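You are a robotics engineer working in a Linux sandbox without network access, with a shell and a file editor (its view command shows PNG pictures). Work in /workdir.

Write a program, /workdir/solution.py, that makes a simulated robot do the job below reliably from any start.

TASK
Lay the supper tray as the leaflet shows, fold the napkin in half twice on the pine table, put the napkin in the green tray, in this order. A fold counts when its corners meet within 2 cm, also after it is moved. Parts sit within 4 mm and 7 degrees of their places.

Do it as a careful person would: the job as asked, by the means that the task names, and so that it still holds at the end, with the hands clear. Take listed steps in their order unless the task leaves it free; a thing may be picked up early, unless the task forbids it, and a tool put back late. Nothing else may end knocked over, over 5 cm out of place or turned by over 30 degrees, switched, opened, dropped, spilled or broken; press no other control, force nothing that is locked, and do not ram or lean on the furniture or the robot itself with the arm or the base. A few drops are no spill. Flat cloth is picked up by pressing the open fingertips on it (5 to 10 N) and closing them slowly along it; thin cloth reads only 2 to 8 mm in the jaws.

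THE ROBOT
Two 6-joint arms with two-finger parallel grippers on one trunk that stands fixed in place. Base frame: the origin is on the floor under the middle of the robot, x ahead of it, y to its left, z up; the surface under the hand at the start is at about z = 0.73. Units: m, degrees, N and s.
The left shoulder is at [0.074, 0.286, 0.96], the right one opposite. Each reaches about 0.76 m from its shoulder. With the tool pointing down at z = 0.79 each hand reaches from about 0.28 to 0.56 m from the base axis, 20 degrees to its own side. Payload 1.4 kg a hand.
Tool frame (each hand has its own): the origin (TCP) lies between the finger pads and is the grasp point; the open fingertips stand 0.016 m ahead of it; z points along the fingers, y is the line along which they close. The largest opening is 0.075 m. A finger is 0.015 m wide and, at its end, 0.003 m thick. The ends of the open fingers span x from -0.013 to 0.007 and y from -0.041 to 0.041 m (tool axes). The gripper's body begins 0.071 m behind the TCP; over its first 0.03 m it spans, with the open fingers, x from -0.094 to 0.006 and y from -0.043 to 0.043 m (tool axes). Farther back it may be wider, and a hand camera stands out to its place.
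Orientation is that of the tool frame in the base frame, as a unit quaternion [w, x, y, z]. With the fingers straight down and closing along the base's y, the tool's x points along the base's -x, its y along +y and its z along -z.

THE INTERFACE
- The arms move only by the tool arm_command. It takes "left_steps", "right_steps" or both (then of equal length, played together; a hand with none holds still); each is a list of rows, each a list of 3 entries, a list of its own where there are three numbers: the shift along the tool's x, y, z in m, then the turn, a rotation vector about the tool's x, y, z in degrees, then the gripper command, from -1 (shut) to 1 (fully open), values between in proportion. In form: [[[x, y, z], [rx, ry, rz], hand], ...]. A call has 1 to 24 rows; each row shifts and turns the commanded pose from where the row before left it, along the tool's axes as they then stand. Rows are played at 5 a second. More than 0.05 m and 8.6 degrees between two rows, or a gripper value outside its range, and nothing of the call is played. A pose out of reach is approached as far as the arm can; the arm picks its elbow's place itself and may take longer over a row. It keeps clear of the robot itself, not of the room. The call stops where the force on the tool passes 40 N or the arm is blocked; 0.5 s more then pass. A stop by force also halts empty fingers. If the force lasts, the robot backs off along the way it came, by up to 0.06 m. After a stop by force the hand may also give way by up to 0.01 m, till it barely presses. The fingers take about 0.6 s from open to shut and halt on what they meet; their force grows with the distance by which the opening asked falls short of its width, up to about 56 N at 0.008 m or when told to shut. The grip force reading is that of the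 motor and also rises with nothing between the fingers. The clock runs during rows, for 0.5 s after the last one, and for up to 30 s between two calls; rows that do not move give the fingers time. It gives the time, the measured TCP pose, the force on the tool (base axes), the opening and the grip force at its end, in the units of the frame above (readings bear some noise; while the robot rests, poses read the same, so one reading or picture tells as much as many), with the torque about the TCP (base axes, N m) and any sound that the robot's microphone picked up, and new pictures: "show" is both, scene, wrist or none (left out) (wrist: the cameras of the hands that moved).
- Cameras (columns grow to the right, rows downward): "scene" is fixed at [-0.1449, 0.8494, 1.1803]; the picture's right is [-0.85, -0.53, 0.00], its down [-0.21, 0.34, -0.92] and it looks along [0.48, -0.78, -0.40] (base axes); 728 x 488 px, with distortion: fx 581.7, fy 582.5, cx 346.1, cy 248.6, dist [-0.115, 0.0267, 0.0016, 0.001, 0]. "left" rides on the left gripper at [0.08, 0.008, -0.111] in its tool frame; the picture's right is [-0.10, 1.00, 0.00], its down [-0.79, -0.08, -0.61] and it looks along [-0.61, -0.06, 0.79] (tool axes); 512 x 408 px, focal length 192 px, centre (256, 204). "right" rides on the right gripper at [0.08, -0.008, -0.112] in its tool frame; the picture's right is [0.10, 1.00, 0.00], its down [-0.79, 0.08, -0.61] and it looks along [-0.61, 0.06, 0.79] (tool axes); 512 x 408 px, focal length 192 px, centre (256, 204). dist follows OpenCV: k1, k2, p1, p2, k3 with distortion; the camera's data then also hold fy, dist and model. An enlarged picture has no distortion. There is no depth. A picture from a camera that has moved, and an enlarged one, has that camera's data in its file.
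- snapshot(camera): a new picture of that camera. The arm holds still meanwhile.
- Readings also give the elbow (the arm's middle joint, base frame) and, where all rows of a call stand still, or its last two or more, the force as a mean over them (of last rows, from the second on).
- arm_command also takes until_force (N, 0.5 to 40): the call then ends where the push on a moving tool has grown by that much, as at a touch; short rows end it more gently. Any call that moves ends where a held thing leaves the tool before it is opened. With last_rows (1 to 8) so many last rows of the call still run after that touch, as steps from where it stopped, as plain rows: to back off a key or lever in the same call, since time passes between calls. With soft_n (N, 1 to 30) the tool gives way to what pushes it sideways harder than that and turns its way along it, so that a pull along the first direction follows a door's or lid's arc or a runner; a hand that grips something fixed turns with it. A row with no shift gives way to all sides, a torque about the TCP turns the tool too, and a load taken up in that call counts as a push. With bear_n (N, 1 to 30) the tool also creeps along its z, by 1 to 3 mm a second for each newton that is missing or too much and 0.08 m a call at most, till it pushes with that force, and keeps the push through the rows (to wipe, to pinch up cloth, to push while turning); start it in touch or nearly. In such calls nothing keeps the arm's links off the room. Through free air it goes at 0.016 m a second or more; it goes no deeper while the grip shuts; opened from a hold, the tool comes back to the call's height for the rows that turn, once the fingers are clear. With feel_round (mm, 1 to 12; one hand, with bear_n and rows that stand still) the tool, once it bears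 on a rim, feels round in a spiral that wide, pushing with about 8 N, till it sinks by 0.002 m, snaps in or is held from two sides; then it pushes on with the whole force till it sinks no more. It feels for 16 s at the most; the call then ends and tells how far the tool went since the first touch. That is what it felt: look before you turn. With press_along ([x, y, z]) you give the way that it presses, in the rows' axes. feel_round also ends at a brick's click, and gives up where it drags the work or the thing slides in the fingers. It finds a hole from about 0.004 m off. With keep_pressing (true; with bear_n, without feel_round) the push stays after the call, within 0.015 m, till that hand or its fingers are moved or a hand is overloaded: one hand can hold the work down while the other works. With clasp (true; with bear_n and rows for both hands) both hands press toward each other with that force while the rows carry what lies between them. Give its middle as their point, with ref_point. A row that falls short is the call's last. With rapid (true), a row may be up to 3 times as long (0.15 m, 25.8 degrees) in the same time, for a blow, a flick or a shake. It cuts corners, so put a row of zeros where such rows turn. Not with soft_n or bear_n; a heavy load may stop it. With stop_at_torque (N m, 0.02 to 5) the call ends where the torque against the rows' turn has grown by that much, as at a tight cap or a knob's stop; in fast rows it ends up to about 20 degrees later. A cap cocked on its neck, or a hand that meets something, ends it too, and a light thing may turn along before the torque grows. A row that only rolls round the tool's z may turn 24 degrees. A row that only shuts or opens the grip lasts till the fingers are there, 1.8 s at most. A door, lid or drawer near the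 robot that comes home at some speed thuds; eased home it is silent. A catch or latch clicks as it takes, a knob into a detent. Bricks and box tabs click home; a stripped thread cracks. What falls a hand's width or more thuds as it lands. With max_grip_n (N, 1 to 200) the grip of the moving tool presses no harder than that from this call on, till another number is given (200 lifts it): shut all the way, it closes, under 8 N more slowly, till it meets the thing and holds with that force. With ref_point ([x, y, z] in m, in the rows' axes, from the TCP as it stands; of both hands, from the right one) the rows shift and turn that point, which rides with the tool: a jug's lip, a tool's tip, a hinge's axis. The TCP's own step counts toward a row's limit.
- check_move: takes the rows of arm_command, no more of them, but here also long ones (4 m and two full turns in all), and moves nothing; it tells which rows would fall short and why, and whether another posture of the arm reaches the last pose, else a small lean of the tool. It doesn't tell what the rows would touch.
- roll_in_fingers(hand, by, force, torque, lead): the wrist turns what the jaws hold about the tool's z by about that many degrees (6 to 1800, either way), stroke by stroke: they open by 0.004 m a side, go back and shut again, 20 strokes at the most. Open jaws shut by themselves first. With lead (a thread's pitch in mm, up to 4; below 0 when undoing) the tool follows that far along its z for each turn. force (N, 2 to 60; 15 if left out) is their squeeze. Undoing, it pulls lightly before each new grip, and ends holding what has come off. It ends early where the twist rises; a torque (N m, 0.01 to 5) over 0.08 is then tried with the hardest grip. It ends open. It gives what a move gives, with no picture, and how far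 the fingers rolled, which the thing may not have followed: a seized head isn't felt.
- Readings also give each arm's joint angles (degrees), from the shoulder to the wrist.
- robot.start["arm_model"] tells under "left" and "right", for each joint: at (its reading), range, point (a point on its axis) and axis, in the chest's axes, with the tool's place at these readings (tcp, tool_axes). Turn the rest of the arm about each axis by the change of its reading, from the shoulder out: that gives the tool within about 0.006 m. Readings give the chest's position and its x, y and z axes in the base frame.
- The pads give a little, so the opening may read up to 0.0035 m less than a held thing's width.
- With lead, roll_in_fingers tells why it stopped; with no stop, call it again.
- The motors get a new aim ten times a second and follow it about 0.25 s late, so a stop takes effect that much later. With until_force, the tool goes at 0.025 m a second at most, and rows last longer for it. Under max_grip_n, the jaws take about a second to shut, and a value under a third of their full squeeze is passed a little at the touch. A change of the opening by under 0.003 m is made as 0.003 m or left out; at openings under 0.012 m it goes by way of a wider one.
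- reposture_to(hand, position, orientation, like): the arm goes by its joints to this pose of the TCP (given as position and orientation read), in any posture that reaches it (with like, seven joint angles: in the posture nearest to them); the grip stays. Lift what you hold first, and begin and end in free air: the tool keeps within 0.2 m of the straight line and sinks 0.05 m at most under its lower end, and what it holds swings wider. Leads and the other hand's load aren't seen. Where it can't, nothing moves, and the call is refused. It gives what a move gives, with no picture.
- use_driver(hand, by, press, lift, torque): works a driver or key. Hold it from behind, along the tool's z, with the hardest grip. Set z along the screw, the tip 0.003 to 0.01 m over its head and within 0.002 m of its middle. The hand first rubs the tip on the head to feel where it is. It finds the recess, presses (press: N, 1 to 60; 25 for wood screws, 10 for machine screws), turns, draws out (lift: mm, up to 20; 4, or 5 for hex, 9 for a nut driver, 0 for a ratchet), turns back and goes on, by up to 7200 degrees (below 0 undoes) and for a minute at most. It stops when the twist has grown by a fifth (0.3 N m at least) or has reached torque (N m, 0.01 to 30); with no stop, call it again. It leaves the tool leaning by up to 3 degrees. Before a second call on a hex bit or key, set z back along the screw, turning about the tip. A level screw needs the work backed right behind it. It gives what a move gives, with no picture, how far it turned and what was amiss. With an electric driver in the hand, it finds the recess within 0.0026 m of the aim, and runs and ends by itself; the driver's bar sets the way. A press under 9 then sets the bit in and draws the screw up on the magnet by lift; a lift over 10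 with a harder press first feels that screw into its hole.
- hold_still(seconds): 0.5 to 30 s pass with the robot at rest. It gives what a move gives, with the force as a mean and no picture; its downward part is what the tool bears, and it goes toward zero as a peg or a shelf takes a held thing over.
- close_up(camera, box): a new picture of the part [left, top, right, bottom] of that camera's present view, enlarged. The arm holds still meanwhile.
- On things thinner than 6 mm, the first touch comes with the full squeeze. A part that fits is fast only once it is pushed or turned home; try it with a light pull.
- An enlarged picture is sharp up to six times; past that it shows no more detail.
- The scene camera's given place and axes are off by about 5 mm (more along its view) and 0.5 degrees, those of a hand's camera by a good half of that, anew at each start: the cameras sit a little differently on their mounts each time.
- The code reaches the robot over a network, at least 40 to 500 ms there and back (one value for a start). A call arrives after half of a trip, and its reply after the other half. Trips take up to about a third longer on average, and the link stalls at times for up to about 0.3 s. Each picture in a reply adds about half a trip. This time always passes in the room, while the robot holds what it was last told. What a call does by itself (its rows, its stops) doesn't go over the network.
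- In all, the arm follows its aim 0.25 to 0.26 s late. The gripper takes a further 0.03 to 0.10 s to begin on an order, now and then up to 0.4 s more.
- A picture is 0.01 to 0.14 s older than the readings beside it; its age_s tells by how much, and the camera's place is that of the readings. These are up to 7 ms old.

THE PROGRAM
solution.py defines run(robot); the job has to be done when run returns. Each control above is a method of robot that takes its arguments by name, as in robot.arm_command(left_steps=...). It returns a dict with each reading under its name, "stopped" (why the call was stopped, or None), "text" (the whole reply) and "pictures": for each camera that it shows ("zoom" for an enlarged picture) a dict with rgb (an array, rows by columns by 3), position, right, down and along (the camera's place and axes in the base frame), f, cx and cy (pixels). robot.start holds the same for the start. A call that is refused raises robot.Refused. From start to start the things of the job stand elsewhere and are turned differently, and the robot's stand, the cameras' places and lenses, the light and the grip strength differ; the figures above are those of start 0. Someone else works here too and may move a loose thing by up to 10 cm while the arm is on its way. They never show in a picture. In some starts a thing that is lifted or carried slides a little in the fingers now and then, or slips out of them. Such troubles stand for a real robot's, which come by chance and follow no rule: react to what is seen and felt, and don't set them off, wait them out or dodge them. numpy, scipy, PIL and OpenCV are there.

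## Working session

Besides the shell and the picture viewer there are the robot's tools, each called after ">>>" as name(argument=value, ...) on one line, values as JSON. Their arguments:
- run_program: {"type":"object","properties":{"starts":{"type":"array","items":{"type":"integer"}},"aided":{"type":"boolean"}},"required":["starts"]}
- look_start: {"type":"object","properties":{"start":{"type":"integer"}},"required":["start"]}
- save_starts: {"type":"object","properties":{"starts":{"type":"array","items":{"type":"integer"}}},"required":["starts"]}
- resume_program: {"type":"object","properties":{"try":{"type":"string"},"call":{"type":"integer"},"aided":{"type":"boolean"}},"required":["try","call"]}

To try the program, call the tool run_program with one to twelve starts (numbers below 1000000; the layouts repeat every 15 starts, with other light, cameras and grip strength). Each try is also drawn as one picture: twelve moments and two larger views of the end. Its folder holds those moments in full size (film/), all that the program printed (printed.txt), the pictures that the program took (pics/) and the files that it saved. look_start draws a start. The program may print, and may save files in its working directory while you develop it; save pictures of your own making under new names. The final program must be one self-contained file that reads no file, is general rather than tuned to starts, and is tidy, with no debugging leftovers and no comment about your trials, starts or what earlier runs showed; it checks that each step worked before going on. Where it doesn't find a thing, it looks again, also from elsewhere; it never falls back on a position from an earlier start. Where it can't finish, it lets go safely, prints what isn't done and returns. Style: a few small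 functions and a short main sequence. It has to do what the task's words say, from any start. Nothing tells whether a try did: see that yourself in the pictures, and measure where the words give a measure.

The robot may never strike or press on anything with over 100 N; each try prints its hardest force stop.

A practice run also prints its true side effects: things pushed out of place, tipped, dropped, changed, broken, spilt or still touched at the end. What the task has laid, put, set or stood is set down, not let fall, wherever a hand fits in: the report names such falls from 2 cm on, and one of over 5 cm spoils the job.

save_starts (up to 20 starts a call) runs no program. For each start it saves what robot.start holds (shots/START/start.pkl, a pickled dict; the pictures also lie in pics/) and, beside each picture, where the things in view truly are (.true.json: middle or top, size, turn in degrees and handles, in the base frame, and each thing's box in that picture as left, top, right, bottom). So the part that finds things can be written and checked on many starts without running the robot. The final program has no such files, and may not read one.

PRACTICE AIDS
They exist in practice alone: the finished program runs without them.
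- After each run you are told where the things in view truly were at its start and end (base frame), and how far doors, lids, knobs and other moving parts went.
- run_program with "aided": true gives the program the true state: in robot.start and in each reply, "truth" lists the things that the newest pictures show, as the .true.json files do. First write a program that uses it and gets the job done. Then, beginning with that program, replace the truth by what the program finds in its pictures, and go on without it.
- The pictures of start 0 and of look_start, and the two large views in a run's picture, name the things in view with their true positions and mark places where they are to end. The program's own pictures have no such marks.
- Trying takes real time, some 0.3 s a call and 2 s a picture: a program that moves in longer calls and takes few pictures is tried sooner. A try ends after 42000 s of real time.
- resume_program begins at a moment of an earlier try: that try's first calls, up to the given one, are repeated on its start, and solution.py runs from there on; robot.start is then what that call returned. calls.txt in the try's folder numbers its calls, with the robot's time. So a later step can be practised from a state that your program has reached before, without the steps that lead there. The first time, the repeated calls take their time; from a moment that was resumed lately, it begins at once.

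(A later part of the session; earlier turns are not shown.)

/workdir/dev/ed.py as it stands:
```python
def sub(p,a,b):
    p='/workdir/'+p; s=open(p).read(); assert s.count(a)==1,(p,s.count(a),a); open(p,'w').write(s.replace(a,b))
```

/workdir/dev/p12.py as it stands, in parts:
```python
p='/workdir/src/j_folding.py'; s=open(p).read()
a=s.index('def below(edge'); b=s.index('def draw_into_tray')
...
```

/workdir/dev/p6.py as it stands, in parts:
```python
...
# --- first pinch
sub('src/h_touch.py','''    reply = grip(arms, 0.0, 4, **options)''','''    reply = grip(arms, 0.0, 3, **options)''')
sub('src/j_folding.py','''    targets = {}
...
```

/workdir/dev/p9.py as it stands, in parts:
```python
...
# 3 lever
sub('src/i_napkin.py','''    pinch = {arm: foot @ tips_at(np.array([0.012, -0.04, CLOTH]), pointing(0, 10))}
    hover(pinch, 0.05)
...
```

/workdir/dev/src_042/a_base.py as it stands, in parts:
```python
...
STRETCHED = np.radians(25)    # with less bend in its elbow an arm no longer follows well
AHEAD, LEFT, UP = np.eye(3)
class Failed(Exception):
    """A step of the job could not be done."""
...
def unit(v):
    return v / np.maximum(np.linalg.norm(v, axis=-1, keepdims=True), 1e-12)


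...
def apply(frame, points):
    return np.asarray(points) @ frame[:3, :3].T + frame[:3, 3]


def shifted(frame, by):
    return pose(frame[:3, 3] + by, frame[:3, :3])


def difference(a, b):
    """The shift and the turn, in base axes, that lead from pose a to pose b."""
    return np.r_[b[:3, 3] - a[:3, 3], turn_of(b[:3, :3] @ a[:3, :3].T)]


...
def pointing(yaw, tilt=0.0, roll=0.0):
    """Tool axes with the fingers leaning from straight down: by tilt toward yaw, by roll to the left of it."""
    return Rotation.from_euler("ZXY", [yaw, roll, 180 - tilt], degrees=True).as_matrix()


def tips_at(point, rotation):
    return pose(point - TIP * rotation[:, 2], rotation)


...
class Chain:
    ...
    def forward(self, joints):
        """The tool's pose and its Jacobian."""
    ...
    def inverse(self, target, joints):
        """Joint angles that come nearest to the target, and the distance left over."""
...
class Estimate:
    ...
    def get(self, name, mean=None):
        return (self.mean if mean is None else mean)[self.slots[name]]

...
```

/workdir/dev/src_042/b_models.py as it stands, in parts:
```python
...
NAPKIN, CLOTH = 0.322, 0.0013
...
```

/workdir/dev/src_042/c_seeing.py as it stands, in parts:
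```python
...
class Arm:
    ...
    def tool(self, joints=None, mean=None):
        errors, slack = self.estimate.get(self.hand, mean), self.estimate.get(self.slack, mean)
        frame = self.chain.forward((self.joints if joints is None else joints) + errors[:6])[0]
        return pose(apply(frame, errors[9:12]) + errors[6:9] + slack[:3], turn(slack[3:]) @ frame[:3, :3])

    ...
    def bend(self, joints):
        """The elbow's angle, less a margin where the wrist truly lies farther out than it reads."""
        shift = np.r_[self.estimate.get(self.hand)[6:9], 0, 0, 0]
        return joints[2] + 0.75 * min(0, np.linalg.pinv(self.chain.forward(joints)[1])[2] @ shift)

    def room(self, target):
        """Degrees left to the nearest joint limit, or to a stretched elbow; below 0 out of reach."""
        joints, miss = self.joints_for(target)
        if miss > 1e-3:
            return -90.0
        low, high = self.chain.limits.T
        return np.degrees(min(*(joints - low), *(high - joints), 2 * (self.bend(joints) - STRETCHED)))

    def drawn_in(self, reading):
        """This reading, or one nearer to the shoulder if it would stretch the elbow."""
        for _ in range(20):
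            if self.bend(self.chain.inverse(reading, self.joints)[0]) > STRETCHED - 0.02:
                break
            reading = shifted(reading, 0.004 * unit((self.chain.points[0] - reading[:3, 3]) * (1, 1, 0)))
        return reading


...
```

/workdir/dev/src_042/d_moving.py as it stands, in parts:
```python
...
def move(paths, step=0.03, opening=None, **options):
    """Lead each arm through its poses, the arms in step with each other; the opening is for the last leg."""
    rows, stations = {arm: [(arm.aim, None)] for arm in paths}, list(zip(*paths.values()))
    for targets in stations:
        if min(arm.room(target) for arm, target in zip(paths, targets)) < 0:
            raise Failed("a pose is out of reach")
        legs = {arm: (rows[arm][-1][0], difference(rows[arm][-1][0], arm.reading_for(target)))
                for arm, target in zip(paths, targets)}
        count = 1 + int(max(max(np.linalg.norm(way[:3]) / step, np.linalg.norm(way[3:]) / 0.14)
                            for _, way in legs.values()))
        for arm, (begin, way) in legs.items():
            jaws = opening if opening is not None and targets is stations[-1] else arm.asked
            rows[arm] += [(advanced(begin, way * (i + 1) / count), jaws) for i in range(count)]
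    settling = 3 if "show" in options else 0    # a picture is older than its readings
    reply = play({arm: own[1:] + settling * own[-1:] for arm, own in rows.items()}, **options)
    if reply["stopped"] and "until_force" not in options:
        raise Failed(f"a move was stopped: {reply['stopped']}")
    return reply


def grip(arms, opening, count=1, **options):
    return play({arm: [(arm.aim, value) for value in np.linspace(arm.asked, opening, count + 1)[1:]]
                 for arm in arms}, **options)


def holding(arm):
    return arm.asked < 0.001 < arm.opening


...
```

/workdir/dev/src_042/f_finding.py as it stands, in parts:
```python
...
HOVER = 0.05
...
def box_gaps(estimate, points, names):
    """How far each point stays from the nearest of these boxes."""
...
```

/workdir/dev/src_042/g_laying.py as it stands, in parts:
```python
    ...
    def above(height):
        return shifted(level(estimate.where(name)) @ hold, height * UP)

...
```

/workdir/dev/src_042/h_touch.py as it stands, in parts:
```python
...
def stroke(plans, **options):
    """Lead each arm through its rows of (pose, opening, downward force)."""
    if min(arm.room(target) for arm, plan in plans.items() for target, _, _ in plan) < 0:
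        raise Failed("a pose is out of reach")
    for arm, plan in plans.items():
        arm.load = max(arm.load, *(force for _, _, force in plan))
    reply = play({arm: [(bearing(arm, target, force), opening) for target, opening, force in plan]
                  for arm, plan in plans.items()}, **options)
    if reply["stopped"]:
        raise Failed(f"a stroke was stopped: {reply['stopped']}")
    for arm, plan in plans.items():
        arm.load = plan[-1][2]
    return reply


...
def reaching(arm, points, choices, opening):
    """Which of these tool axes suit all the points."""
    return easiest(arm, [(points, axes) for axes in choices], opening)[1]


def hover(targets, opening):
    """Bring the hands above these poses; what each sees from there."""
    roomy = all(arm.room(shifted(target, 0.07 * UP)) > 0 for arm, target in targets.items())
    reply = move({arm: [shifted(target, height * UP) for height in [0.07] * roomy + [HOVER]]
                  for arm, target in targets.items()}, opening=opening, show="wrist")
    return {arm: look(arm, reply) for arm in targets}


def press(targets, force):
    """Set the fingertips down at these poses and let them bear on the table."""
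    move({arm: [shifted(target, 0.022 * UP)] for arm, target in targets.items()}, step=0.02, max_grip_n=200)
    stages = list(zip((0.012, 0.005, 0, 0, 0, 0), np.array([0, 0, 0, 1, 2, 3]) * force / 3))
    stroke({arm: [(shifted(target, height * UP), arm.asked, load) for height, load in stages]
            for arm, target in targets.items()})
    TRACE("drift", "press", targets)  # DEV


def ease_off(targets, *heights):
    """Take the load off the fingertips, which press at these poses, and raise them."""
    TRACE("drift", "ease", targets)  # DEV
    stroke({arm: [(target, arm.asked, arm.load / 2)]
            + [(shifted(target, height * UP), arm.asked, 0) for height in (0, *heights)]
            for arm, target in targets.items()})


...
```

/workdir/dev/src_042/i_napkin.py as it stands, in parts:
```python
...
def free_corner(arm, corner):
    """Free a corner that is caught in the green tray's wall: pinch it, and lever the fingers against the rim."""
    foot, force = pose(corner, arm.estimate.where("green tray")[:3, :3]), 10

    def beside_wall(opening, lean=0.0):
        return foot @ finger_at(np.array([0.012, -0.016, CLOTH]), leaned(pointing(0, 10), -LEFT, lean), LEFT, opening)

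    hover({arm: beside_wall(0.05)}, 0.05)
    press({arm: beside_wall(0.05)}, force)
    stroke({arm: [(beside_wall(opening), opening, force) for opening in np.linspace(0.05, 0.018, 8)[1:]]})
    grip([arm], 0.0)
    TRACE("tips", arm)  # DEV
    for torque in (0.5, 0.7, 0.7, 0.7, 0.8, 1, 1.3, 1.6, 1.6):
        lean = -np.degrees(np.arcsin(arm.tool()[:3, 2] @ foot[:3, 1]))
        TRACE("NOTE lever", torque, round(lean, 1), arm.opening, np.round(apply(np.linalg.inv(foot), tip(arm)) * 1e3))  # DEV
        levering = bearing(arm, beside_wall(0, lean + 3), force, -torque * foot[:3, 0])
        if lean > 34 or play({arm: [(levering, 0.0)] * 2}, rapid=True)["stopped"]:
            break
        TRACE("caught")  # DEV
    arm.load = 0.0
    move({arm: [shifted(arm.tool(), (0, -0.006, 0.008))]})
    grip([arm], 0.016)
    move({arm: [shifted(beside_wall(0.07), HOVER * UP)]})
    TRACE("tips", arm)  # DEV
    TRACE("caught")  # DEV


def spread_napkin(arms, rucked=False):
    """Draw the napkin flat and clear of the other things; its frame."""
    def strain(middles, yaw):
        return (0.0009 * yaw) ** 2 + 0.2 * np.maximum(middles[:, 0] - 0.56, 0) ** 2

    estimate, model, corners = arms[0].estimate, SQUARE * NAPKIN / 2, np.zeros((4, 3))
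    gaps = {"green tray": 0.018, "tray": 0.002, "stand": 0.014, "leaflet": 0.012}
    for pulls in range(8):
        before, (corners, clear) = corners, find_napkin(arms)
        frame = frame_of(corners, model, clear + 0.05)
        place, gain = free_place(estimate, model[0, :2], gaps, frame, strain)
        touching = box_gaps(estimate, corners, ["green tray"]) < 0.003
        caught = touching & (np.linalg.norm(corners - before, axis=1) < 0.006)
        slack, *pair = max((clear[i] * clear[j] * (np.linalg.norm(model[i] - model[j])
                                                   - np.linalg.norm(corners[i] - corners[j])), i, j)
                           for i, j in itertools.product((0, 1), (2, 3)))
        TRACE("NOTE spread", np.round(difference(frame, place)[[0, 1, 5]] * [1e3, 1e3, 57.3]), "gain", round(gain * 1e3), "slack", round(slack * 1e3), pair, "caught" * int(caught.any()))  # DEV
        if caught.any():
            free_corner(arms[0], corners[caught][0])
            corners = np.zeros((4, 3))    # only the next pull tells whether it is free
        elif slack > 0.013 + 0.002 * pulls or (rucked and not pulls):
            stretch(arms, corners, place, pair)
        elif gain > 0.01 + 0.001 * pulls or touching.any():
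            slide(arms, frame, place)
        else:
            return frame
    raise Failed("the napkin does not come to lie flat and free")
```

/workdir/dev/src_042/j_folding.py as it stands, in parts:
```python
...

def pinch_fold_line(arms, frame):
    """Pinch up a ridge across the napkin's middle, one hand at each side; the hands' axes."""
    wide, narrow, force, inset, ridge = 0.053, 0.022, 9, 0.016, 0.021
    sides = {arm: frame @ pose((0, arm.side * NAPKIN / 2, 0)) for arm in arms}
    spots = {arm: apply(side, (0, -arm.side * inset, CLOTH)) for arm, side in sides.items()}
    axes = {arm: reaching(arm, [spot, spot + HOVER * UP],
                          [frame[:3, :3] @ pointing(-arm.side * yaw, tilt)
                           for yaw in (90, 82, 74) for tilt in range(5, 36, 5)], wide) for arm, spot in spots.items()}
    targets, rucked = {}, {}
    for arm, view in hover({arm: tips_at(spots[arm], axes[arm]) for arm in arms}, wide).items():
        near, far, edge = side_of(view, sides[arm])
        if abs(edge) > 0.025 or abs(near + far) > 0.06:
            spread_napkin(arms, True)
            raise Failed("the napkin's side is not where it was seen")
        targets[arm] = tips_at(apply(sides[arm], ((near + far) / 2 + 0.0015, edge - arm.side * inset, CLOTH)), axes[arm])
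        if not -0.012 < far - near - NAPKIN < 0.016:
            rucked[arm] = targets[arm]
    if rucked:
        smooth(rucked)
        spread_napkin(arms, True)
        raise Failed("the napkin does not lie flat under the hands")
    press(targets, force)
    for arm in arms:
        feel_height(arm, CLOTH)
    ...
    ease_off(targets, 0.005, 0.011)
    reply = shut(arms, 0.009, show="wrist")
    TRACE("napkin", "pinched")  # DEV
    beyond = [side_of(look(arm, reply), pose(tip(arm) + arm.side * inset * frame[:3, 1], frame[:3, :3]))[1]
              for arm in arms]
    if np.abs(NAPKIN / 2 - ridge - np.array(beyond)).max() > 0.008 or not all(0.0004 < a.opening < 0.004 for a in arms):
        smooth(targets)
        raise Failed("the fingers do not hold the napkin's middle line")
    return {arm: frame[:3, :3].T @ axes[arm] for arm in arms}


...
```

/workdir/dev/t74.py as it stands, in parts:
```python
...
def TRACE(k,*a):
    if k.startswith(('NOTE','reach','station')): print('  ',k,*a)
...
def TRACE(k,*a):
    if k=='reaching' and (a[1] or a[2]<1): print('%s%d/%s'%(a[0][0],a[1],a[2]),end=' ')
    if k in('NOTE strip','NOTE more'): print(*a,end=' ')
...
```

View /workdir/dev/m1.jpg

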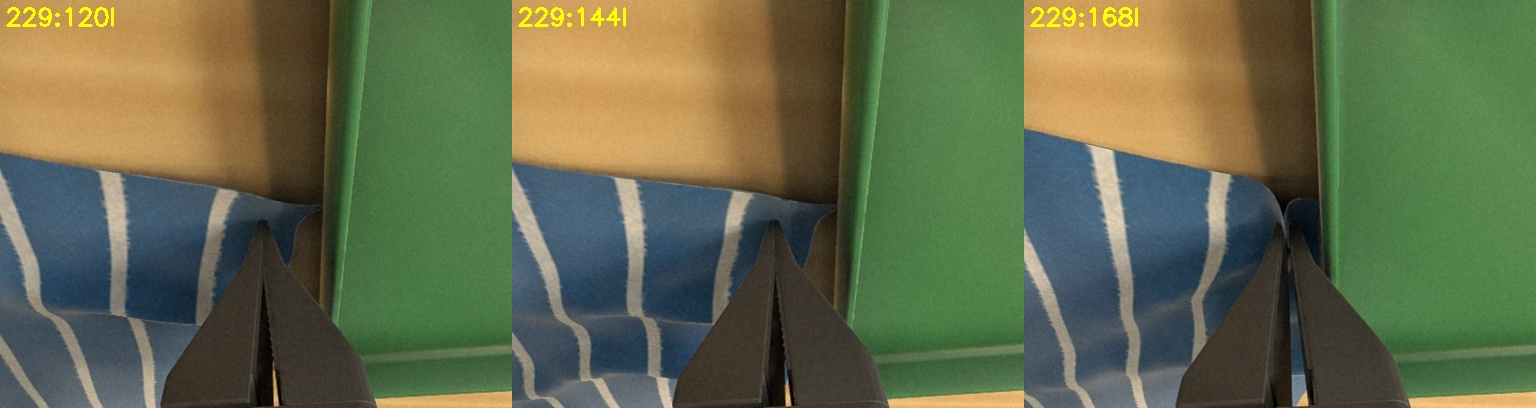

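```bash
cd /workdir/dev; cat ed.py; python3 - <<'E'
import os; os.chdir('/workdir')
import sys; sys.path.insert(0,'dev')
from ed import sub
# 1 free_corner
sub('src/i_napkin.py','''    hover({arm: beside_wall(0.05)}, 0.05)
    press({arm: beside_wall(0.05)}, force)
    stroke({arm: [(beside_wall(opening), opening, force) for opening in np.linspace(0.05, 0.018, 8)[1:]]})
    grip([arm], 0.0)
    TRACE("tips", arm)  # DEV
    for torque in (0.5, 0.7, 0.7, 0.7, 0.8, 1, 1.3, 1.6, 1.6):
''','''    for lean in (0, -2.5, -5):    # leaning puts more of the load on the finger that gathers
        hover({arm: beside_wall(0.05, lean)}, 0.05)
        press({arm: beside_wall(0.05, lean)}, force)
        stroke({arm: [(beside_wall(opening, lean), opening, force) for opening in np.linspace(0.05, 0.018, 8)[1:]]})
        grip([arm], 0.0)
        TRACE("NOTE corner", lean, arm.opening)  # DEV
        if holding(arm) or lean == -5:
            break
        ease_off({arm: beside_wall(0, lean)}, 0.008)
        move({arm: [shifted(beside_wall(0, lean), (0, -0.02, HOVER))]})
    TRACE("tips", arm)  # DEV
    for torque in (0.5, 0.7, 0.7, 0.7, 0.8, 1, 1.3, 1.6, 1.8, 2, 2):
''')
sub('src/i_napkin.py','if lean > 34 or','if lean > 43 or')
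sub('src/i_napkin.py','''    for pulls in range(8):
''','''    margin = 0.003
    for pulls in range(10):
''')
sub('src/i_napkin.py','''box_gaps(estimate, corners, ["green tray"]) < 0.003''','''box_gaps(estimate, corners, ["green tray"]) < margin''')
sub('src/i_napkin.py','''            corners = np.zeros((4, 3))    # only the next pull tells whether it is free''','''            corners, margin = np.zeros((4, 3)), 0.009    # only the next pull tells whether it is free''')
# 6 layout 10
sub('src/i_napkin.py','0.2 * np.maximum(middles[:, 0] - 0.56, 0) ** 2','0.4 * np.maximum(middles[:, 0] - 0.552, 0) ** 2')
sub('src/i_napkin.py','"stand": 0.014, "leaflet": 0.012}','"stand": 0.006, "leaflet": 0.012}')
# 2 press
sub('src/h_touch.py','''    move({arm: [shifted(target, 0.022 * UP)] for arm, target in targets.items()}, step=0.02, max_grip_n=200)
''','''    above = {arm: shifted(target, 0.022 * UP) for arm, target in targets.items()}
    for _ in range(3):
        move({arm: [above[arm]] for arm in targets}, step=0.02, max_grip_n=200)
        TRACE("NOTE above", *[np.round(difference(above[arm], arm.tool())[:3] * 1e3) for arm in targets])  # DEV
        if max(np.linalg.norm(difference(arm.tool(), above[arm])[:3]) for arm in targets) < 0.009:
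            break
    else:
        raise Failed("a hand does not follow its commands")
''')
sub('src/c_seeing.py','''        """The elbow's angle, less a margin where the wrist truly lies farther out than it reads."""
        shift = np.r_[self.estimate.get(self.hand)[6:9], 0, 0, 0]
        return joints[2] + 0.75 * min(0, np.linalg.pinv(self.chain.forward(joints)[1])[2] @ shift)
''','''        """The elbow's angle, less a margin for how far the wrist truly lies from where it reads."""
        shift = np.r_[self.estimate.get(self.hand)[6:9], 0, 0, 0]
        change = np.linalg.pinv(self.chain.forward(joints)[1])[2] @ shift
        return joints[2] + min(0.75 * change, -0.5 * change)
''')
# 3 tolerance
sub('src/c_seeing.py','''    def drawn_in(self, reading):
        """This reading, or one nearer to the shoulder if it would stretch the elbow."""
        for _ in range(20):
            if self.bend(self.chain.inverse(reading, self.joints)[0]) > STRETCHED - 0.02:
                break
            reading = shifted(reading, 0.004 * unit((self.chain.points[0] - reading[:3, 3]) * (1, 1, 0)))
        return reading
''','''    def nearer(self, target, by):
        return shifted(target, by * unit((self.chain.points[0] - target[:3, 3]) * (1, 1, 0)))

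    def check_reach(self, target):
        if self.room(target) < 0 and self.room(self.nearer(target, 0.012)) < 0:
            raise Failed("a pose is out of reach")

    def drawn_in(self, reading):
        """This reading, or one nearer to the shoulder if it would stretch the elbow."""
        for _ in range(20):
            if self.bend(self.chain.inverse(reading, self.joints)[0]) > STRETCHED - 0.02:
                break
            reading = self.nearer(reading, 0.004)
        return reading
''')
sub('src/d_moving.py','''        if min(arm.room(target) for arm, target in zip(paths, targets)) < 0:
            raise Failed("a pose is out of reach")
''','''        for arm, target in zip(paths, targets):
            arm.check_reach(target)
''')
sub('src/h_touch.py','''    if min(arm.room(target) for arm, plan in plans.items() for target, _, _ in plan) < 0:
        raise Failed("a pose is out of reach")
    for arm, plan in plans.items():
        arm.load''','''    for arm, plan in plans.items():
        for target, _, _ in plan:
            arm.check_reach(target)
    for arm, plan in plans.items():
        arm.load''')
E
cat /workdir/src/e_survey.py /workdir/src/g_laying.py
```

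```text
def sub(p,a,b):
    p='/workdir/'+p; s=open(p).read(); assert s.count(a)==1,(p,s.count(a),a); open(p,'w').write(s.replace(a,b))
# ---------------------------------------------------------------- looking round

# Poses (x, y, z, yaw, tilt, roll) of the left and the right hand, well above all that stands on the table.
LOOKOUTS = [
    ((0.33, 0.28, 0.93, 0, -5, 0), (0.30, -0.28, 0.93, 0, -5, 0)),
    ((0.38, 0.28, 0.90, 70, 5, 0), (0.36, -0.20, 0.88, -75, 10, 0)),
    ((0.35, -0.08, 0.90, -5, -5, -20), (0.45, -0.32, 0.93, 0, 0, 0)),
    ((0.40, 0.28, 0.88, -75, 15, 0), (0.38, -0.30, 0.88, 70, 15, 0)),
]
ON_TABLE = [0.05, 0.05, 1e-4, 1e-4, 1e-4, 0.2]    # how uncertain the place and the turn of a tray are at first
TRAYS = {"tray": ("red", TRAY_HALF, 0.008), "green tray": ("green", (GREEN_HALF, GREEN_HALF), 0.02)}


def lookout(x, y, z, *angles):
    return pose((x, y, z), pointing(*angles))


def find_tray(view, name, known):
    """Search the whole view for one of the trays; if its place is known, this tells the arm's errors."""
    estimate, (colour, half, height) = view.arm.estimate, TRAYS[name]
    masks = from_above(view, TABLE + height)
    score, x, y, yaw = best_match(masks[colour], ~masks[colour], masks["seen"], [rectangle(*half)], range(-40, 45, 8))
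    TRACE("find", name, np.round([score, x, y, yaw], 3))  # DEV
    if score < 0.5:
        return False
    before = estimate.mean.copy(), estimate.cov.copy(), dict(estimate.slots)
    if not known:
        estimate.put(name, flat_pose(x, y, TABLE, yaw), ON_TABLE)
    middle = view.pixels((x, y, TABLE))
    mean, _ = estimate.solve(lambda m: (view.pixels(estimate.get(name, m)[:3], view.camera(m)) - middle) / 4,
                             [view.arm.hand, name], estimate.mean, 99)
    if (known and fit(view, name, 0.014, mean=mean)) or fit(view, name, 0.025, mean=mean):
        return True
    estimate.mean, estimate.cov, estimate.slots = before
    return False


def find_wall(view):
    """Where the table ends to the right of the tray, counted from the tray's middle."""
    estimate, masks = view.arm.estimate, from_above(view)
    x, y = estimate.get("tray")[:2]
    rows, ys = np.abs(GRID[:, 0, 0] - x - 0.15) < 0.2, GRID[0, :, 1]
    bare = masks["wood"][rows].sum(axis=0) <= 0.25 * masks["seen"][rows].sum(axis=0)
    wall = ys[bare & (ys < y - TRAY_HALF[1] - 0.02)].max()
    TRACE("wall", wall - y)  # DEV
    return wall - y


def overview(arms):
    """The colour masks of the whole table, each half as the hand above it sees it."""
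    estimate = arms[0].estimate
    x = max(estimate.get("tray")[0] - 0.02, 0.27)
    y = (estimate.get("tray")[1] + estimate.get("green tray")[1]) / 2
    reply = move({arm: [lookout(x, y + 0.15 * arm.side, 1.03, -8 * arm.side, 15)] for arm in arms},
                 step=0.04, opening=WIDE, show="wrist")
    views = [View(arm, reply["pictures"][arm.hand]) for arm in arms]
    for view, (nearer, farther) in zip(views[::-1], itertools.permutations(TRAYS)):
        if not fit(view, nearer, 0.012):
            find_tray(view, nearer, False)
        fit(view, farther, 0.012)
    left, right = map(from_above, views)
    on_left = left["seen"] & ((GRID[..., 1] > y) | ~right["seen"])
    return {name: np.where(on_left, left[name], right[name]) for name in left if name != "rgb"}


def find_obstacles(estimate, masks):
    """Find the chopsticks' stand by its dark rails, and the leaflet by its lower edge."""
    ahead, left = np.moveaxis(GRID - estimate.get("tray")[:2], -1, 0)
    dark = masks["brown"] & (left > TRAY_HALF[1] + 0.01) & (ahead < 0.2)
    rails = [rectangle(0.014, 0.06), *(rectangle(0.035, 0.006) + (0, y) for y in (-0.063, 0.063))]
    score, x, y, yaw = best_match(dark, ~dark, masks["seen"], rails, range(-40, 41, 4))
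    TRACE("stand", np.round([score, x, y, yaw], 3))  # DEV
    if score > 0.25:
        estimate.put("stand", flat_pose(x, y, TABLE, yaw), [0.01] * 6)
    paper = ndimage.binary_opening(masks["white"], iterations=3) & (ahead > 0.2)
    foot = paper & np.roll(masks["wood"] | masks["cloth"], 7, axis=0)
    depth, width = BOXES["leaflet"].half
    score, x, y, yaw = best_match(foot, ~foot, masks["seen"], [rectangle(0.005, width)], range(-30, 31, 2))
    TRACE("leaflet", np.round([score, x, y, yaw], 3))  # DEV
    if score > 0.25:
        estimate.put("leaflet", flat_pose(x, y, TABLE, yaw) @ pose((depth - 0.007, 0, 0)), [0.01] * 6)


def survey(arms):
    """Look at the trays from several sides, which finds them and tells the arms' errors."""
    reply, known, walls, views = arms[0].robot.start, set(), [], {arm: [] for arm in arms}
    for poses in [None] + LOOKOUTS:
        if poses:
            reply = move({arm: [lookout(*p)] for arm, p in zip(arms, poses)}, show="wrist")
        for arm, nearest in zip(arms[::-1], TRAYS):
            view = View(arm, reply["pictures"][arm.hand])
            views[arm].append(view)
            for name in dict.fromkeys([nearest, "tray"]):
                if (name == nearest or name in known) and find_tray(view, name, name in known):
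                    known.add(name)
            if nearest == "tray" and "tray" in known:
                walls.append(find_wall(view))
    for arm in arms:
        view = View(arm, reply["pictures"][arm.hand])
        view.rgb = np.mean([v.rgb for v in views[arm]], axis=0)
        fit_fingers(view)
    if len(known) < len(TRAYS):
        raise Failed("the trays were not found")
    arm.estimate.reset("wall", arm.estimate.get("tray")[1] + np.median(walls), [0.01])
    find_obstacles(arm.estimate, overview(arms))


# ---------------------------------------------------------------- laying the tray

def holds(name):
    """Ways to hold a thing, as the tilt and the tool's pose in the thing's frame."""
    if name in STICKS:
        return [(tilt, tips_at(np.array([0, -0.017, -0.002]), pointing(90, tilt))) for tilt in (0, -10, 10)]
    vessel, tilts = VESSELS[name], (0, 10, 20, 30, 35, 40, 45, 50)
    if 2 * vessel.radius < WIDE:
        return [(tilt, pose((-0.002, 0, 0.7 * vessel.height + 0.006), pointing(0, tilt))) for tilt in tilts]
    return [(tilt, tips_at(np.array([0.0002 * tilt - 0.005, side * (vessel.radius - 0.005), vessel.height - 0.015]),
                           pointing(0, tilt, -11 * side))) for side in (1, -1) for tilt in tilts]


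def plan_grip(arm, name, opening):
    """The tool's poses, in the thing's frame, to take it where it is and to put it on its place."""
    estimate, plans = arm.estimate, []
    # A vessel may be turned about its upright; a chopstick rolls about its length to suit the jaws.
    angles = np.arange(-135, 136, 15) if name in VESSELS else np.arange(0, 41, 5)
    spins = [pose(rotation=turn(np.radians(angle) * np.eye(3)[2 if name in VESSELS else 1])) for angle in angles]
    ends = level(estimate.where(name)), place_of(estimate, name)
    hands = hand_points(opening), hand_points(OPENINGS[name][2])

    def cost(tool, hand):
        gap = clearance(estimate, apply(tool, hand), name)
        room = min(arm.room(tool), arm.room(shifted(tool, HOVER * UP))) if gap > 0.003 else -1
        return 0.01 / min(gap, 0.02) + 8 / min(room, 35) if room > 2 else np.inf

    @functools.cache
    def free(end, spin, hold):
        tool = ends[end] @ spins[spin] @ holds(name)[hold][1]
        return allowed(arm, [shifted(tool, (-0.003, 0, HOVER)), tool], opening)

    turning = np.abs(np.subtract.outer(angles, angles)) / 300 if name in VESSELS else np.add.outer(angles, angles) / 30
    for k, (tilt, hold) in enumerate(holds(name)):
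        costs = np.add.outer(*([cost(end @ spin @ hold, hand) for spin in spins] for end, hand in zip(ends, hands)))
        plans += [(costs[i, j] + turning[i, j] + abs(tilt) / 50, i, j, k)
                  for i, j in np.argwhere(np.isfinite(costs)) if abs(angles[i] - angles[j]) < 170]
    for _, i, j, k in sorted(plans):
        if free(0, i, k) and free(1, j, k):
            TRACE("plan", name, round(_, 2), "tilt", holds(name)[k][0], "spins", angles[i], angles[j])  # DEV
            return spins[i] @ holds(name)[k][1], spins[j] @ holds(name)[k][1]
    raise Failed(f"the {name} can't be reached")


def pick_up(arm, name, hold, opening):
    """Close in on a thing, looking once more just before the fingers reach it, and take it; the hold it got."""
    estimate = arm.estimate

    def above(height):
        return shifted(level(estimate.where(name)) @ hold, height * UP)

    travel(arm, above(HOVER), opening)
    look(arm)
    for heights in ([0.03], [0.012, 0.0]):
        if not measure(arm, name, level(estimate.where(name)), 0.55):    # part of a rim may not stand out
            raise Failed(f"the {name} is no longer there")
        for height in heights:
            steer({arm: above(height)})
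    TRACE("picture", arm, name)  # DEV
    if np.linalg.norm(difference(arm.tool(), above(0))[:3]) > 0.006:
        raise Failed(f"the fingers did not get round the {name}")
    grip([arm], 0.0, 4, max_grip_n=30)
    if not holding(arm):
        raise Failed(f"the fingers missed the {name}")
    # The shutting jaws bring the thing to their middle.
    aside = np.linalg.inv(arm.tool())[1] @ above(0)[:, 3]
    return np.linalg.inv(estimate.where(name)) @ arm.tool() @ pose((0, aside, 0))


def set_down(arm, name, hold):
    """Carry a thing to its place, see how it lies in the fingers, and lower it till it all but touches."""
    estimate = arm.estimate
    points = np.r_[hand_points(arm.opening), apply(np.linalg.inv(hold), BODIES[name])]
    path = plan_way(arm, arm.tool(), place_of(estimate, name) @ hold, points, (0.026, 0.045, 0.08), name)
    move({arm: path[:1]}, step=0.008)
    move({arm: path[1:]}, step=0.02)
    for heights in ([0.02, 0.015], [0.011, 0.007, 0.003, 0]):
        view = look(arm)
        if not holding(arm):
            raise Failed(f"the {name} slipped out of the fingers")
        if "tray" not in view.trays and find_tray(view, "tray", False):
            return set_down(arm, name, hold)
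        if measure(arm, name, arm.tool() @ np.linalg.inv(hold)):
            hold = np.linalg.inv(estimate.where(name)) @ arm.tool()
        TRACE("error", arm, name)  # DEV
        for height in heights:
            steer({arm: shifted(place_of(estimate, name) @ hold, height * UP)})
    TRACE("picture", arm, name)  # DEV
    grip([arm], max(OPENINGS[name][2], arm.opening + 0.0033), 2)
    steer({arm: shifted(arm.tool(), HOVER * UP)})


def let_go(arm):
    """Lower what the hand holds till it touches down, open the fingers and raise the hand."""
    if holding(arm):
        for _ in range(3):
            grip([arm], 0.0, 20, bear_n=3)
        grip([arm], min(WIDE, arm.opening + 0.012), 2)
    if arm.tool()[2, 3] < CLEAR:
        play({arm: [(shifted(arm.aim, height * UP), arm.asked) for height in np.linspace(0.01, 0.06, 6)]})


def in_place(estimate, name, within, across=1.0):
    """Whether a thing sits on its place; of a chopstick's offset across its length only that share counts."""
    off = np.linalg.inv(place_of(estimate, name)) @ estimate.where(name)
    TRACE("off", name, np.round(off[:3, 3] * 1e3, 1), round(lean_of(off), 1))  # DEV
    if name in VESSELS:    # a vessel that stands level near its ring stands in it
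        return np.linalg.norm(off[:3, 3]) < 0.005 and lean_of(off) < 3.5
    return np.hypot(across * off[0, 3], off[1, 3]) < within and abs(yaw_of(off[:3, 0])) < 4


def lay(arm, name, seen=False):
    """Put a thing on its place, trying again till it is seen to sit there."""
    estimate = arm.estimate
    for tries in range(7):
        if not seen:
            search(arm, [name])
        if in_place(estimate, name, min(0.003 + 0.0003 * tries, 0.004)):
            return
        beside = name in STICKS and np.linalg.norm(difference(estimate.where(name), place_of(estimate, name))[:3]) < 0.04
        opening = OPENINGS[name][2 if beside else 0]
        try:
            grip([arm], opening, 2)    # how near the hand may come to the robot's body depends on it
            take, put = plan_grip(arm, name, opening)
            set_down(arm, name, put @ np.linalg.inv(take) @ pick_up(arm, name, take, opening))
            look(arm)
            seen = measure(arm, name, place_of(estimate, name))
        except Failed as trouble:
            print(f"Trying the {name} again: {trouble}")
            let_go(arm)
            seen = False
    raise Failed(f"the {name} is not in its place")


def square_sticks(arm):
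    """Close the jaws loosely round both chopsticks, as laying the second one pushes the first aside."""
    middle = np.mean([place_of(arm.estimate, name) for name in STICKS], axis=0)
    apart = min(abs(difference(*map(arm.estimate.where, STICKS))[:3] @ middle[:3, 0]), 0.0115)
    grip([arm], 0.034, 2)
    for roll in range(0, 26, 5):
        target = middle @ tips_at(np.array([0.0006, -0.005, -0.004 - 0.00015 * roll]), pointing(90, 0, roll))
        if allowed(arm, [shifted(target, (-0.003, 0, HOVER)), target], arm.asked):
            travel(arm, shifted(target, 0.03 * UP), arm.asked)
            look(arm)
            for height in (0.012, 0.005, 0, 0, 0):
                steer({arm: shifted(target, height * UP)})
                aside = abs(difference(arm.tool(), target)[:3] @ middle[:3, 0])
                if not height and aside < 0.001:
                    break
            TRACE("NOTE squeeze", round(apart * 1e3, 1), round(aside * 1e3, 1))  # DEV
            grip([arm], apart + 0.0065 + aside, 3)
            TRACE("tips", arm)  # DEV
            grip([arm], 0.03, 2)
            return steer({arm: shifted(target, HOVER * UP)})


def misplaced(arm, within):
    """Look over the tray: the things that are not in their places."""
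    estimate = arm.estimate
    travel(arm, estimate.where("tray") @ lookout(0.012, -0.007, 0.18, 25, 0), WIDE)
    look(arm)
    for name in [name for name in PLACES if not measure(arm, name, place_of(estimate, name))]:
        search(arm, [name])
    return [name for name in PLACES if not in_place(estimate, name, within)]
```

```bash
cd /workdir; for f in runs/04[2]_*/out.txt runs/038_*/out.txt; do grep -B3 'pose is out of reach' $f | cut -c1-130 | sed "s|^|${f:5:12} |"; done | head -60
```

```text
042_start214 #251 t=365.8 {'show': 'wrist'}  r15 [0.548 0.011 0.802] F[-3.5, -3.0, -0.8] o=51.9 g=0
042_start214    NOTE ends [-261.   17.]
042_start214 #252 t=368.0   r6 [0.543 0.008 0.864] F[4.7, 3.0, 0.6] o=51.9 g=0
042_start214 Trying again: a pose is out of reach
042_start216 #257 t=394.8   l6 [0.628 0.1   0.718] F[-2.8, 1.0, 3.7] o=14.1 g=0 r6 [ 0.445 -0.186  0.753] F[-1.1, 1.4, 6.7] o=13.7 g=0
042_start216    drift ease [-17.1   1.4 -19.2][1.7 4.  0. ] [1.5 9.8 1.6][ 1.7  0.  -0. ]
042_start216 #258 t=396.9   l6 [0.622 0.099 0.768] F[-1.6, 0.4, -0.6] o=20.1 g=0 r6 [ 0.445 -0.184  0.808] F[0.0, 0.3, -0.9] o=19.8 g=0
042_start216 Trying again: a pose is out of reach
042_start220 #335 t=506.2   l6 [ 0.572 -0.13   0.753] F[-3.5, 3.4, 3.8] o=39.8 g=0
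042_start220    drift press [-0.   1.8 -3.9][ 0.7  0.3 -0.3]
042_start220 #336 t=508.1   l6 [ 0.574 -0.132  0.811] F[0.5, -0.3, -1.0] o=40.1 g=0
042_start220 Trying again: a pose is out of reach
042_start229    reaching right 0 1
042_start229    reaching right 0 1
042_start229 #319 t=440.1   l6 [0.544 0.133 0.811] F[0.0, 0.8, -0.9] o=19.9 g=0 r6 [ 0.571 -0.133  0.822] F[-1.4, -0.5, 0.2] o=19.9 g=0
042_start229 Trying again: a pose is out of reach
038_start205 #189 t=192.2   l10 [0.634 0.01  0.73 ] F[0.5, 0.7, 8.1] o=13.8 g=0 r10 [ 0.622 -0.212  0.742] F[-3.9, 0.9, 5.5] o=13.9 g=0
038_start205    drift ease [ 1.1  6.1 -4. ][1.1 0.5 0.3] [-3.  11.3  3.4][1.  0.4 0.4]
038_start205 #190 t=194.2   l5 [0.611 0.016 0.744] F[1.6, -1.2, -0.9] o=19.9 g=0 r5 [ 0.601 -0.222  0.759] F[-2.1, -0.4, 1.0] o=19.9 g=0
038_start205 Trying again: a pose is out of reach
```

```bash
cd /workdir/dev; python3 - <<'E'
from ed import sub
sub('src/j_folding.py','''def pinch_fold_line(arms, frame):''','''def from_side(arm, frame, spot, opening):
    """The tool's pose at this spot when it faces the napkin's side as squarely as the arm's reach allows."""
    for yaw in (90, 83, 76):
        with contextlib.suppress(Failed):
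            choices = [frame[:3, :3] @ pointing(-arm.side * yaw, tilt) for tilt in range(5, 41, 5)]
            return tips_at(spot, reaching(arm, [spot, spot + 0.03 * UP], choices, opening))
    raise Failed("the napkin is out of reach")


def pinch_fold_line(arms, frame):''')
sub('src/j_folding.py','''    spots = {arm: apply(side, (0, -arm.side * inset, CLOTH)) for arm, side in sides.items()}
    axes = {arm: reaching(arm, [spot, spot + HOVER * UP],
                          [frame[:3, :3] @ pointing(-arm.side * yaw, tilt)
                           for yaw in (90, 82, 74) for tilt in range(5, 36, 5)], wide) for arm, spot in spots.items()}
    targets, rucked = {}, {}
    for arm, view in hover({arm: tips_at(spots[arm], axes[arm]) for arm in arms}, wide).items():
''','''    targets = {arm: from_side(arm, frame, apply(sides[arm], (0, -arm.side * inset, CLOTH)), wide) for arm in arms}
    rucked = {}
    for arm, view in hover(targets, wide).items():
''')
sub('src/j_folding.py','''        targets[arm] = tips_at(apply(sides[arm], ((near + far) / 2 + 0.0015, edge - arm.side * inset, CLOTH)), axes[arm])
''','''        spot = apply(sides[arm], ((near + far) / 2 + 0.0015, edge - arm.side * inset, CLOTH))
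        targets[arm] = from_side(arm, frame, spot, wide)
''')
sub('src/j_folding.py','''return {arm: frame[:3, :3].T @ axes[arm] for arm in arms}''','''return {arm: frame[:3, :3].T @ targets[arm][:3, :3] for arm in arms}''')
E
grep -n "HOVER =" ../src/*.py; cat ../src/f_finding.py | sed -n 1,189p; cat t74.py | head -40
```

```text
../src/f_finding.py:3:HOVER = 0.05
# ---------------------------------------------------------------- finding a way

HOVER = 0.05
CLEAR = TABLE + 0.11    # a hand at this height passes over all that stands on the table


@functools.cache
def hand_points(opening):
    """Points all over the hand, in the tool's frame."""
    return np.concatenate([np.linspace(a, b, 5) for piece in gripper_pieces(opening) + WRIST
                           for a, b in itertools.combinations(np.array(piece), 2)])


def box_gaps(estimate, points, names):
    """How far each point stays from the nearest of these boxes."""
    gaps = np.ones(len(points))
    for name in estimate.slots.keys() & names:
        local, box = apply(np.linalg.inv(estimate.where(name)), points), BOXES[name]
        beside = (np.abs(local[:, :2] - np.outer(local[:, 2], (box.slope, 0))) - box.half).max(axis=1)
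        gaps = np.minimum(gaps, np.maximum(beside, local[:, 2] - box.height))
    return gaps


def clearance(estimate, points, but=None):
    """How far the points stay from the wall, the leaflet and the vessels."""
    gaps = [points[:, 1].min() - estimate.get("wall")[0], box_gaps(estimate, points, ["leaflet"]).min()]
    for name in VESSELS.keys() & estimate.slots.keys() - {but}:
        x, y, z = (points - estimate.get(name)[:3]).T
        gaps.append(np.maximum(np.hypot(x, y) - VESSELS[name].radius, z - VESSELS[name].height).min())
    return min(gaps)


def plan_way(arm, begin, end, points, heights, load=None):
    """The lowest, and then the straightest, way on which these points of the tool pass the other things."""
    def gap(frame):
        return clearance(arm.estimate, apply(frame, points), load)

    way = (end - begin)[:3, 3]
    halfway = arm.tool((arm.joints_for(begin)[0] + arm.joints_for(end)[0]) / 2)[:3, :3]
    asides = sorted(np.arange(-6, 7) * 0.02, key=abs)
    usable = functools.cache(lambda up: allowed(arm, [shifted(frame, up * UP) for frame in (begin, end)], arm.opening))
    for height, aside, share in itertools.product(heights, asides, (0.5, 0.25, 0.75)):
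        if aside and not usable(height):
            continue
        bend = pose(begin[:3, 3] + share * way + aside * unit(np.cross(UP, way)), halfway)
        if load:
            bend[:3, :3] = advanced(begin, share * difference(begin, end))[:3, :3]
        path = [shifted(frame, height * UP) for frame in (begin, bend, end)]
        needed = min(0.012, gap(path[0]) - 0.002, gap(path[2]) - 0.002)
        if all(gap(advanced(a, part * difference(a, b))) > needed for a, b in zip(path, path[1:])
               for part in np.linspace(0, 1, 9)) and allowed(arm, path, arm.opening):
            TRACE("way", height, share, round(aside, 2), round(needed, 3))  # DEV
            return path
    raise Failed("there is no free way for the hand")


def travel(arm, target, opening):
    """Take the empty hand up, across and down to a pose."""
    begin, end = (shifted(frame, max(0, CLEAR - frame[2, 3]) * UP) for frame in (arm.tool(), target))
    path = plan_way(arm, begin, end, hand_points(max(opening, arm.opening)), (0, -0.02, -0.035))
    move({arm: path + [target] * (not np.allclose(path[-1], target))}, opening=opening)


def overlook(arm, point, distance=0.32):
    """A pose from which the hand's camera has the point in the middle of its free view."""
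    yaw = yaw_of(point - arm.chain.points[0])
    sight = arm.mount[:3, 3] + distance * np.array([-0.2, 0, 0.98])
    targets = [pose(point - pointing(yaw, tilt) @ sight, pointing(yaw, tilt)) for tilt in range(-10, 46, 5)]
    return max(targets, key=lambda target: min(arm.room(target), 25))


# ---------------------------------------------------------------- finding the tableware

# How uncertain the place and the turn of a thing are.
STANDING = [0.02, 0.02, 0.0005, 0.01, 0.01, 1e-4]
PERCHED = [0.01, 0.01, 0.003, 0.08, 0.08, 1e-4]
LYING = [0.02, 0.02, 0.001, 0.015, 1e-4, 0.1]
HELD = [0.003, 0.003, 0.003, 0.03, 0.03, 0.03]
# Places to look at, in the tray's frame.
SEARCHED = [(0.17, 0, 0), (0.29, 0, 0), (0, 0.27, 0), (0, 0.38, 0), (0.2, 0.15, 0), (0, 0.15, 0), (0, 0, 0)]


def place_of(estimate, name):
    return estimate.where("tray") @ pose(PLACES[name])


def within_reach(arm):
    return np.linalg.norm(GRID - arm.chain.points[0, :2], axis=2) < 0.72


def spot_vessel(view, name):
    """The place with the best round rim of the right size and colour."""
    vessel = VESSELS[name]
    masks = from_above(view, TABLE + vessel.height)
    dx, dy = np.gradient(cv2.GaussianBlur(np.log(masks["rgb"] + 10), (0, 0), 0.8), axis=(0, 1))
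    grain = np.sum((dx + 1j * dy) ** 2, axis=2) / (np.sum(dx ** 2 + dy ** 2, axis=2) + 0.003) * masks["seen"]
    cells = np.add.outer(np.arange(-30, 31), 1j * np.arange(-30, 31)) * CELL
    ring = np.exp(-((np.abs(cells) - vessel.radius) / CELL) ** 2)
    roundness = signal.fftconvolve(grain, ring * np.exp(-2j * np.angle(cells)) / ring.sum(), "same").real
    colour, napkin = (cv2.GaussianBlur(np.float32(masks[key]), (0, 0), 0.7 * vessel.radius / CELL)
                      for key in (vessel.colour, "blue"))
    score = roundness * np.minimum(colour / (0.1 if vessel.colour == "navy" else 0.3), 1)
    score *= (napkin < 0.2) & within_reach(view.arm)
    cell = np.unravel_index(score.argmax(), score.shape)
    TRACE("spot", name, round(score[cell], 2), round(colour[cell], 2), GRID[cell])  # DEV
    return flat_pose(*GRID[cell]) if score[cell] > 0.35 else None


def spot_stick(view, name):
    """The pose of the best pale line, other than the one that the other chopstick makes."""
    estimate, height = view.arm.estimate, TABLE + STAND_TOP + STICK_THICK / 2
    masks = from_above(view, height)
    pale = np.log(masks["rgb"].min(axis=2) + 10)
    ridge = masks["seen"] & (cv2.morphologyEx(pale, cv2.MORPH_TOPHAT, np.ones((7, 7))) > 0.16)
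    ridge &= within_reach(view.arm) & ~ndimage.binary_closing(masks["blue"], iterations=5)
    for other in set(STICKS) & estimate.slots.keys() - {name}:
        local = np.abs((GRID - estimate.get(other)[:2]) @ estimate.where(other)[:2, :2])
        ridge &= (local[..., 0] > 0.007) | (local[..., 1] > STICK_HALF + 0.01)
    ground = masks["wood"] | masks["brown"] | masks["red"] | masks["blue"]
    score, x, y, yaw = best_match(ridge, ground, masks["seen"], [rectangle(0.002, STICK_HALF)], range(-50, 51, 2))
    TRACE("spot", name, np.round([score, x, y, yaw], 3))  # DEV
    if score < 0.3:
        return None
    across, along = np.meshgrid(np.arange(-5, 6) * CELL, np.arange(-70, 71) * CELL)
    band = apply(flat_pose(x, y, height, yaw), np.dstack([across, along, 0 * along]))
    ridge, brown, red, seen = (sample(mask, (band[..., 1::-1] - GRID[0, 0, ::-1]) / CELL) > 0.5
                               for mask in (ridge, masks["brown"], masks["red"], masks["seen"]))
    # The thick end is where the line begins; what shows beside the line tells what it lies on.
    end = 8 + np.correlate(ridge[:, 4:7].any(axis=1), np.r_[np.full(8, -2.0), np.ones(24)])[:70].argmax()
    if not seen[end - 4, 5]:
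        return None
    rails = brown[end:end + 52].any() and brown[end + 52:end + 105].any()
    support = REST_TOP if red[end:].mean() > 0.2 else STAND_TOP if rails else 0
    end = view.on_plane(view.pixels(band[end, 5:6]), TABLE + support + STICK_THICK / 2)[0]
    return flat_pose(*end, yaw) @ pose((0, STICK_HALF, 0))


def look(arm, reply=None):
    """The reply's picture, or else a new one; the trays in it tell the arm's present errors."""
    view = View(arm, reply["pictures"][arm.hand]) if reply else glance(arm)
    view.trays = [name for name in TRAYS if fit(view, name, 0.007, 0.45)]
    return view


def measure(arm, name, frame, least=0.77):
    """Find a thing close to where it is expected, in an enlarged picture; in the fingers it may have slid down."""
    estimate = arm.estimate
    view = glance(arm, np.concatenate([apply(frame, BODIES[name] + margin) for margin in circle(0.018, 4)]))
    outlines = STICK_OUTLINES if name in STICKS else [held_edges(name) if holding(arm) else EDGES[name]]
    if holding(arm):
        sigma, guesses = HELD, [(0.004, 0), (0.008, 0), (0.008, -0.01 * UP)]
    elif name in STICKS:
        sigma, guesses = LYING, [(0.006, along * frame[:3, 1]) for along in (0, 0.008, -0.008, 0.016)]
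    else:
        on_tray = box_gaps(estimate, frame[None, :3, 3], ["tray"])[0] < 0.02
        sigma, guesses = PERCHED if on_tray else STANDING, [(0.008, 0), (0.004, 0)]
    for (reach, offset), edges in itertools.product(guesses, outlines):
        estimate.put(name, shifted(frame, offset), sigma)
        if name in VESSELS and fit(view, name, reach, least, edges=edges):
            return True
        if (name in STICKS and fit(view, name, reach, 0.75, edges=edges + 4 * edges[2:3])
                and fit(view, name, 0.002, edges=4 * edges[2:3])):
            return True
    estimate.put(name, frame, sigma)
    return False


def find(view, name):
    """Search the whole view for a piece of tableware; chopsticks side by side on their rests hide each other."""
    arm = view.arm
    frames = [spot_vessel(view, name)] if name in VESSELS else [spot_stick(view, name), place_of(arm.estimate, name)]
    return any(measure(arm, name, frame) for frame in frames if frame is not None)


def search(arm, names):
    """Look where the things were seen last, and then from elsewhere, till they are found."""
    estimate, missing = arm.estimate, list(names)
    tray = estimate.where("tray")
    points = [estimate.get(name)[:3] - 0.04 * LEFT * (name not in VESSELS)
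              for name in names + ["stand"] * (names[0] in STICKS) if name in estimate.slots]
    for x, y, _ in points + list(apply(tray, SEARCHED if names[0] in VESSELS else SEARCHED[2:])):
        travel(arm, overlook(arm, np.array([max(x, 0.28), max(y, tray[1, 3] - 0.03), TABLE])), WIDE)
        view = look(arm)
        missing = [name for name in missing if not find(view, name)]
        if not missing:
            return
    raise Failed(f"the {missing[0]} was not found")


# dry run of put_away from logged states with a fake robot that follows commands
exec(open("off.py").read())
VERB[0]=False; V={"tamps":(.04,-.04,0)}
import re
class Fake:
    class Refused(Exception): pass
    def __init__(s,arms,start): s.arms=arms; s.start=start; s.n=0
    def check_move(s,**k): return {'text':'ok'}
    def arm_command(s,**k):
        r={'stopped':None,'pictures':{}}
        for a in s.arms:
            for row_ in k.get(a.hand+'_steps',[]):
                m=3 if k.get('rapid') else 1
                assert np.linalg.norm(row_[0])<.05*m and np.linalg.norm(row_[1])<8.6*m,row_
            q=Rotation.from_matrix(a.aim[:3,:3]).as_quat()
            r.update({a.hand+'_position':a.aim[:3,3],a.hand+'_orientation':np.r_[q[3],q[:3]],a.hand+'_opening':max(a.asked,.002),a.hand+'_force':[0,0,0]})
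        return r
def TRACE(k,*a):
    if k.startswith(('NOTE','reach','station')): print('  ',k,*a)
look=lambda arm,reply=None:None
from_above=lambda *a:None
overview=lambda arms:None
cloth_points=lambda m,f:np.c_[np.zeros(50),np.linspace(-.1,0,50)]

from_above=lambda *a:{'cloth':np.zeros(GRID.shape[:2],bool),'wood':np.zeros(GRID.shape[:2],bool)}
ends_of=lambda *a:(0,0)

def TRACE(k,*a):
    if k=='reaching' and (a[1] or a[2]<1): print('%s%d/%s'%(a[0][0],a[1],a[2]),end=' ')
    if k in('NOTE strip','NOTE more'): print(*a,end=' ')
seen=set(); bearing=lambda arm,t,f,q=0:arm.reading_for(t)
for d in sorted(glob.glob('/workdir/runs/038_start*'),key=lambda d:(int(d[-3:])%15,-int(d[-3:]))):
    txt=open(d+'/out.txt').read(); key='napkin pinched'; L=int(d[-3:])%15
    if key not in txt or L in seen: continue
    seen.add(L)
    log=pickle.load(open(d+'/log.pkl','rb')); c=int(re.findall(r'^#(\d+)',txt[:txt.index(key)],re.M)[-1])
    arms=list(at_call(log,c).values()); f=Fake(arms,log[0][2])
    for a in arms: a.robot=f; a.aim=a.reading
    T=A(truth_at(log,c)['napkin']['own_corners']); print('\nL%d'%L,end=' ')
    F=flat_pose(*T.mean(0)[:2],TABLE,yaw_of(tip(arms[0])-tip(arms[1]))-90)
```

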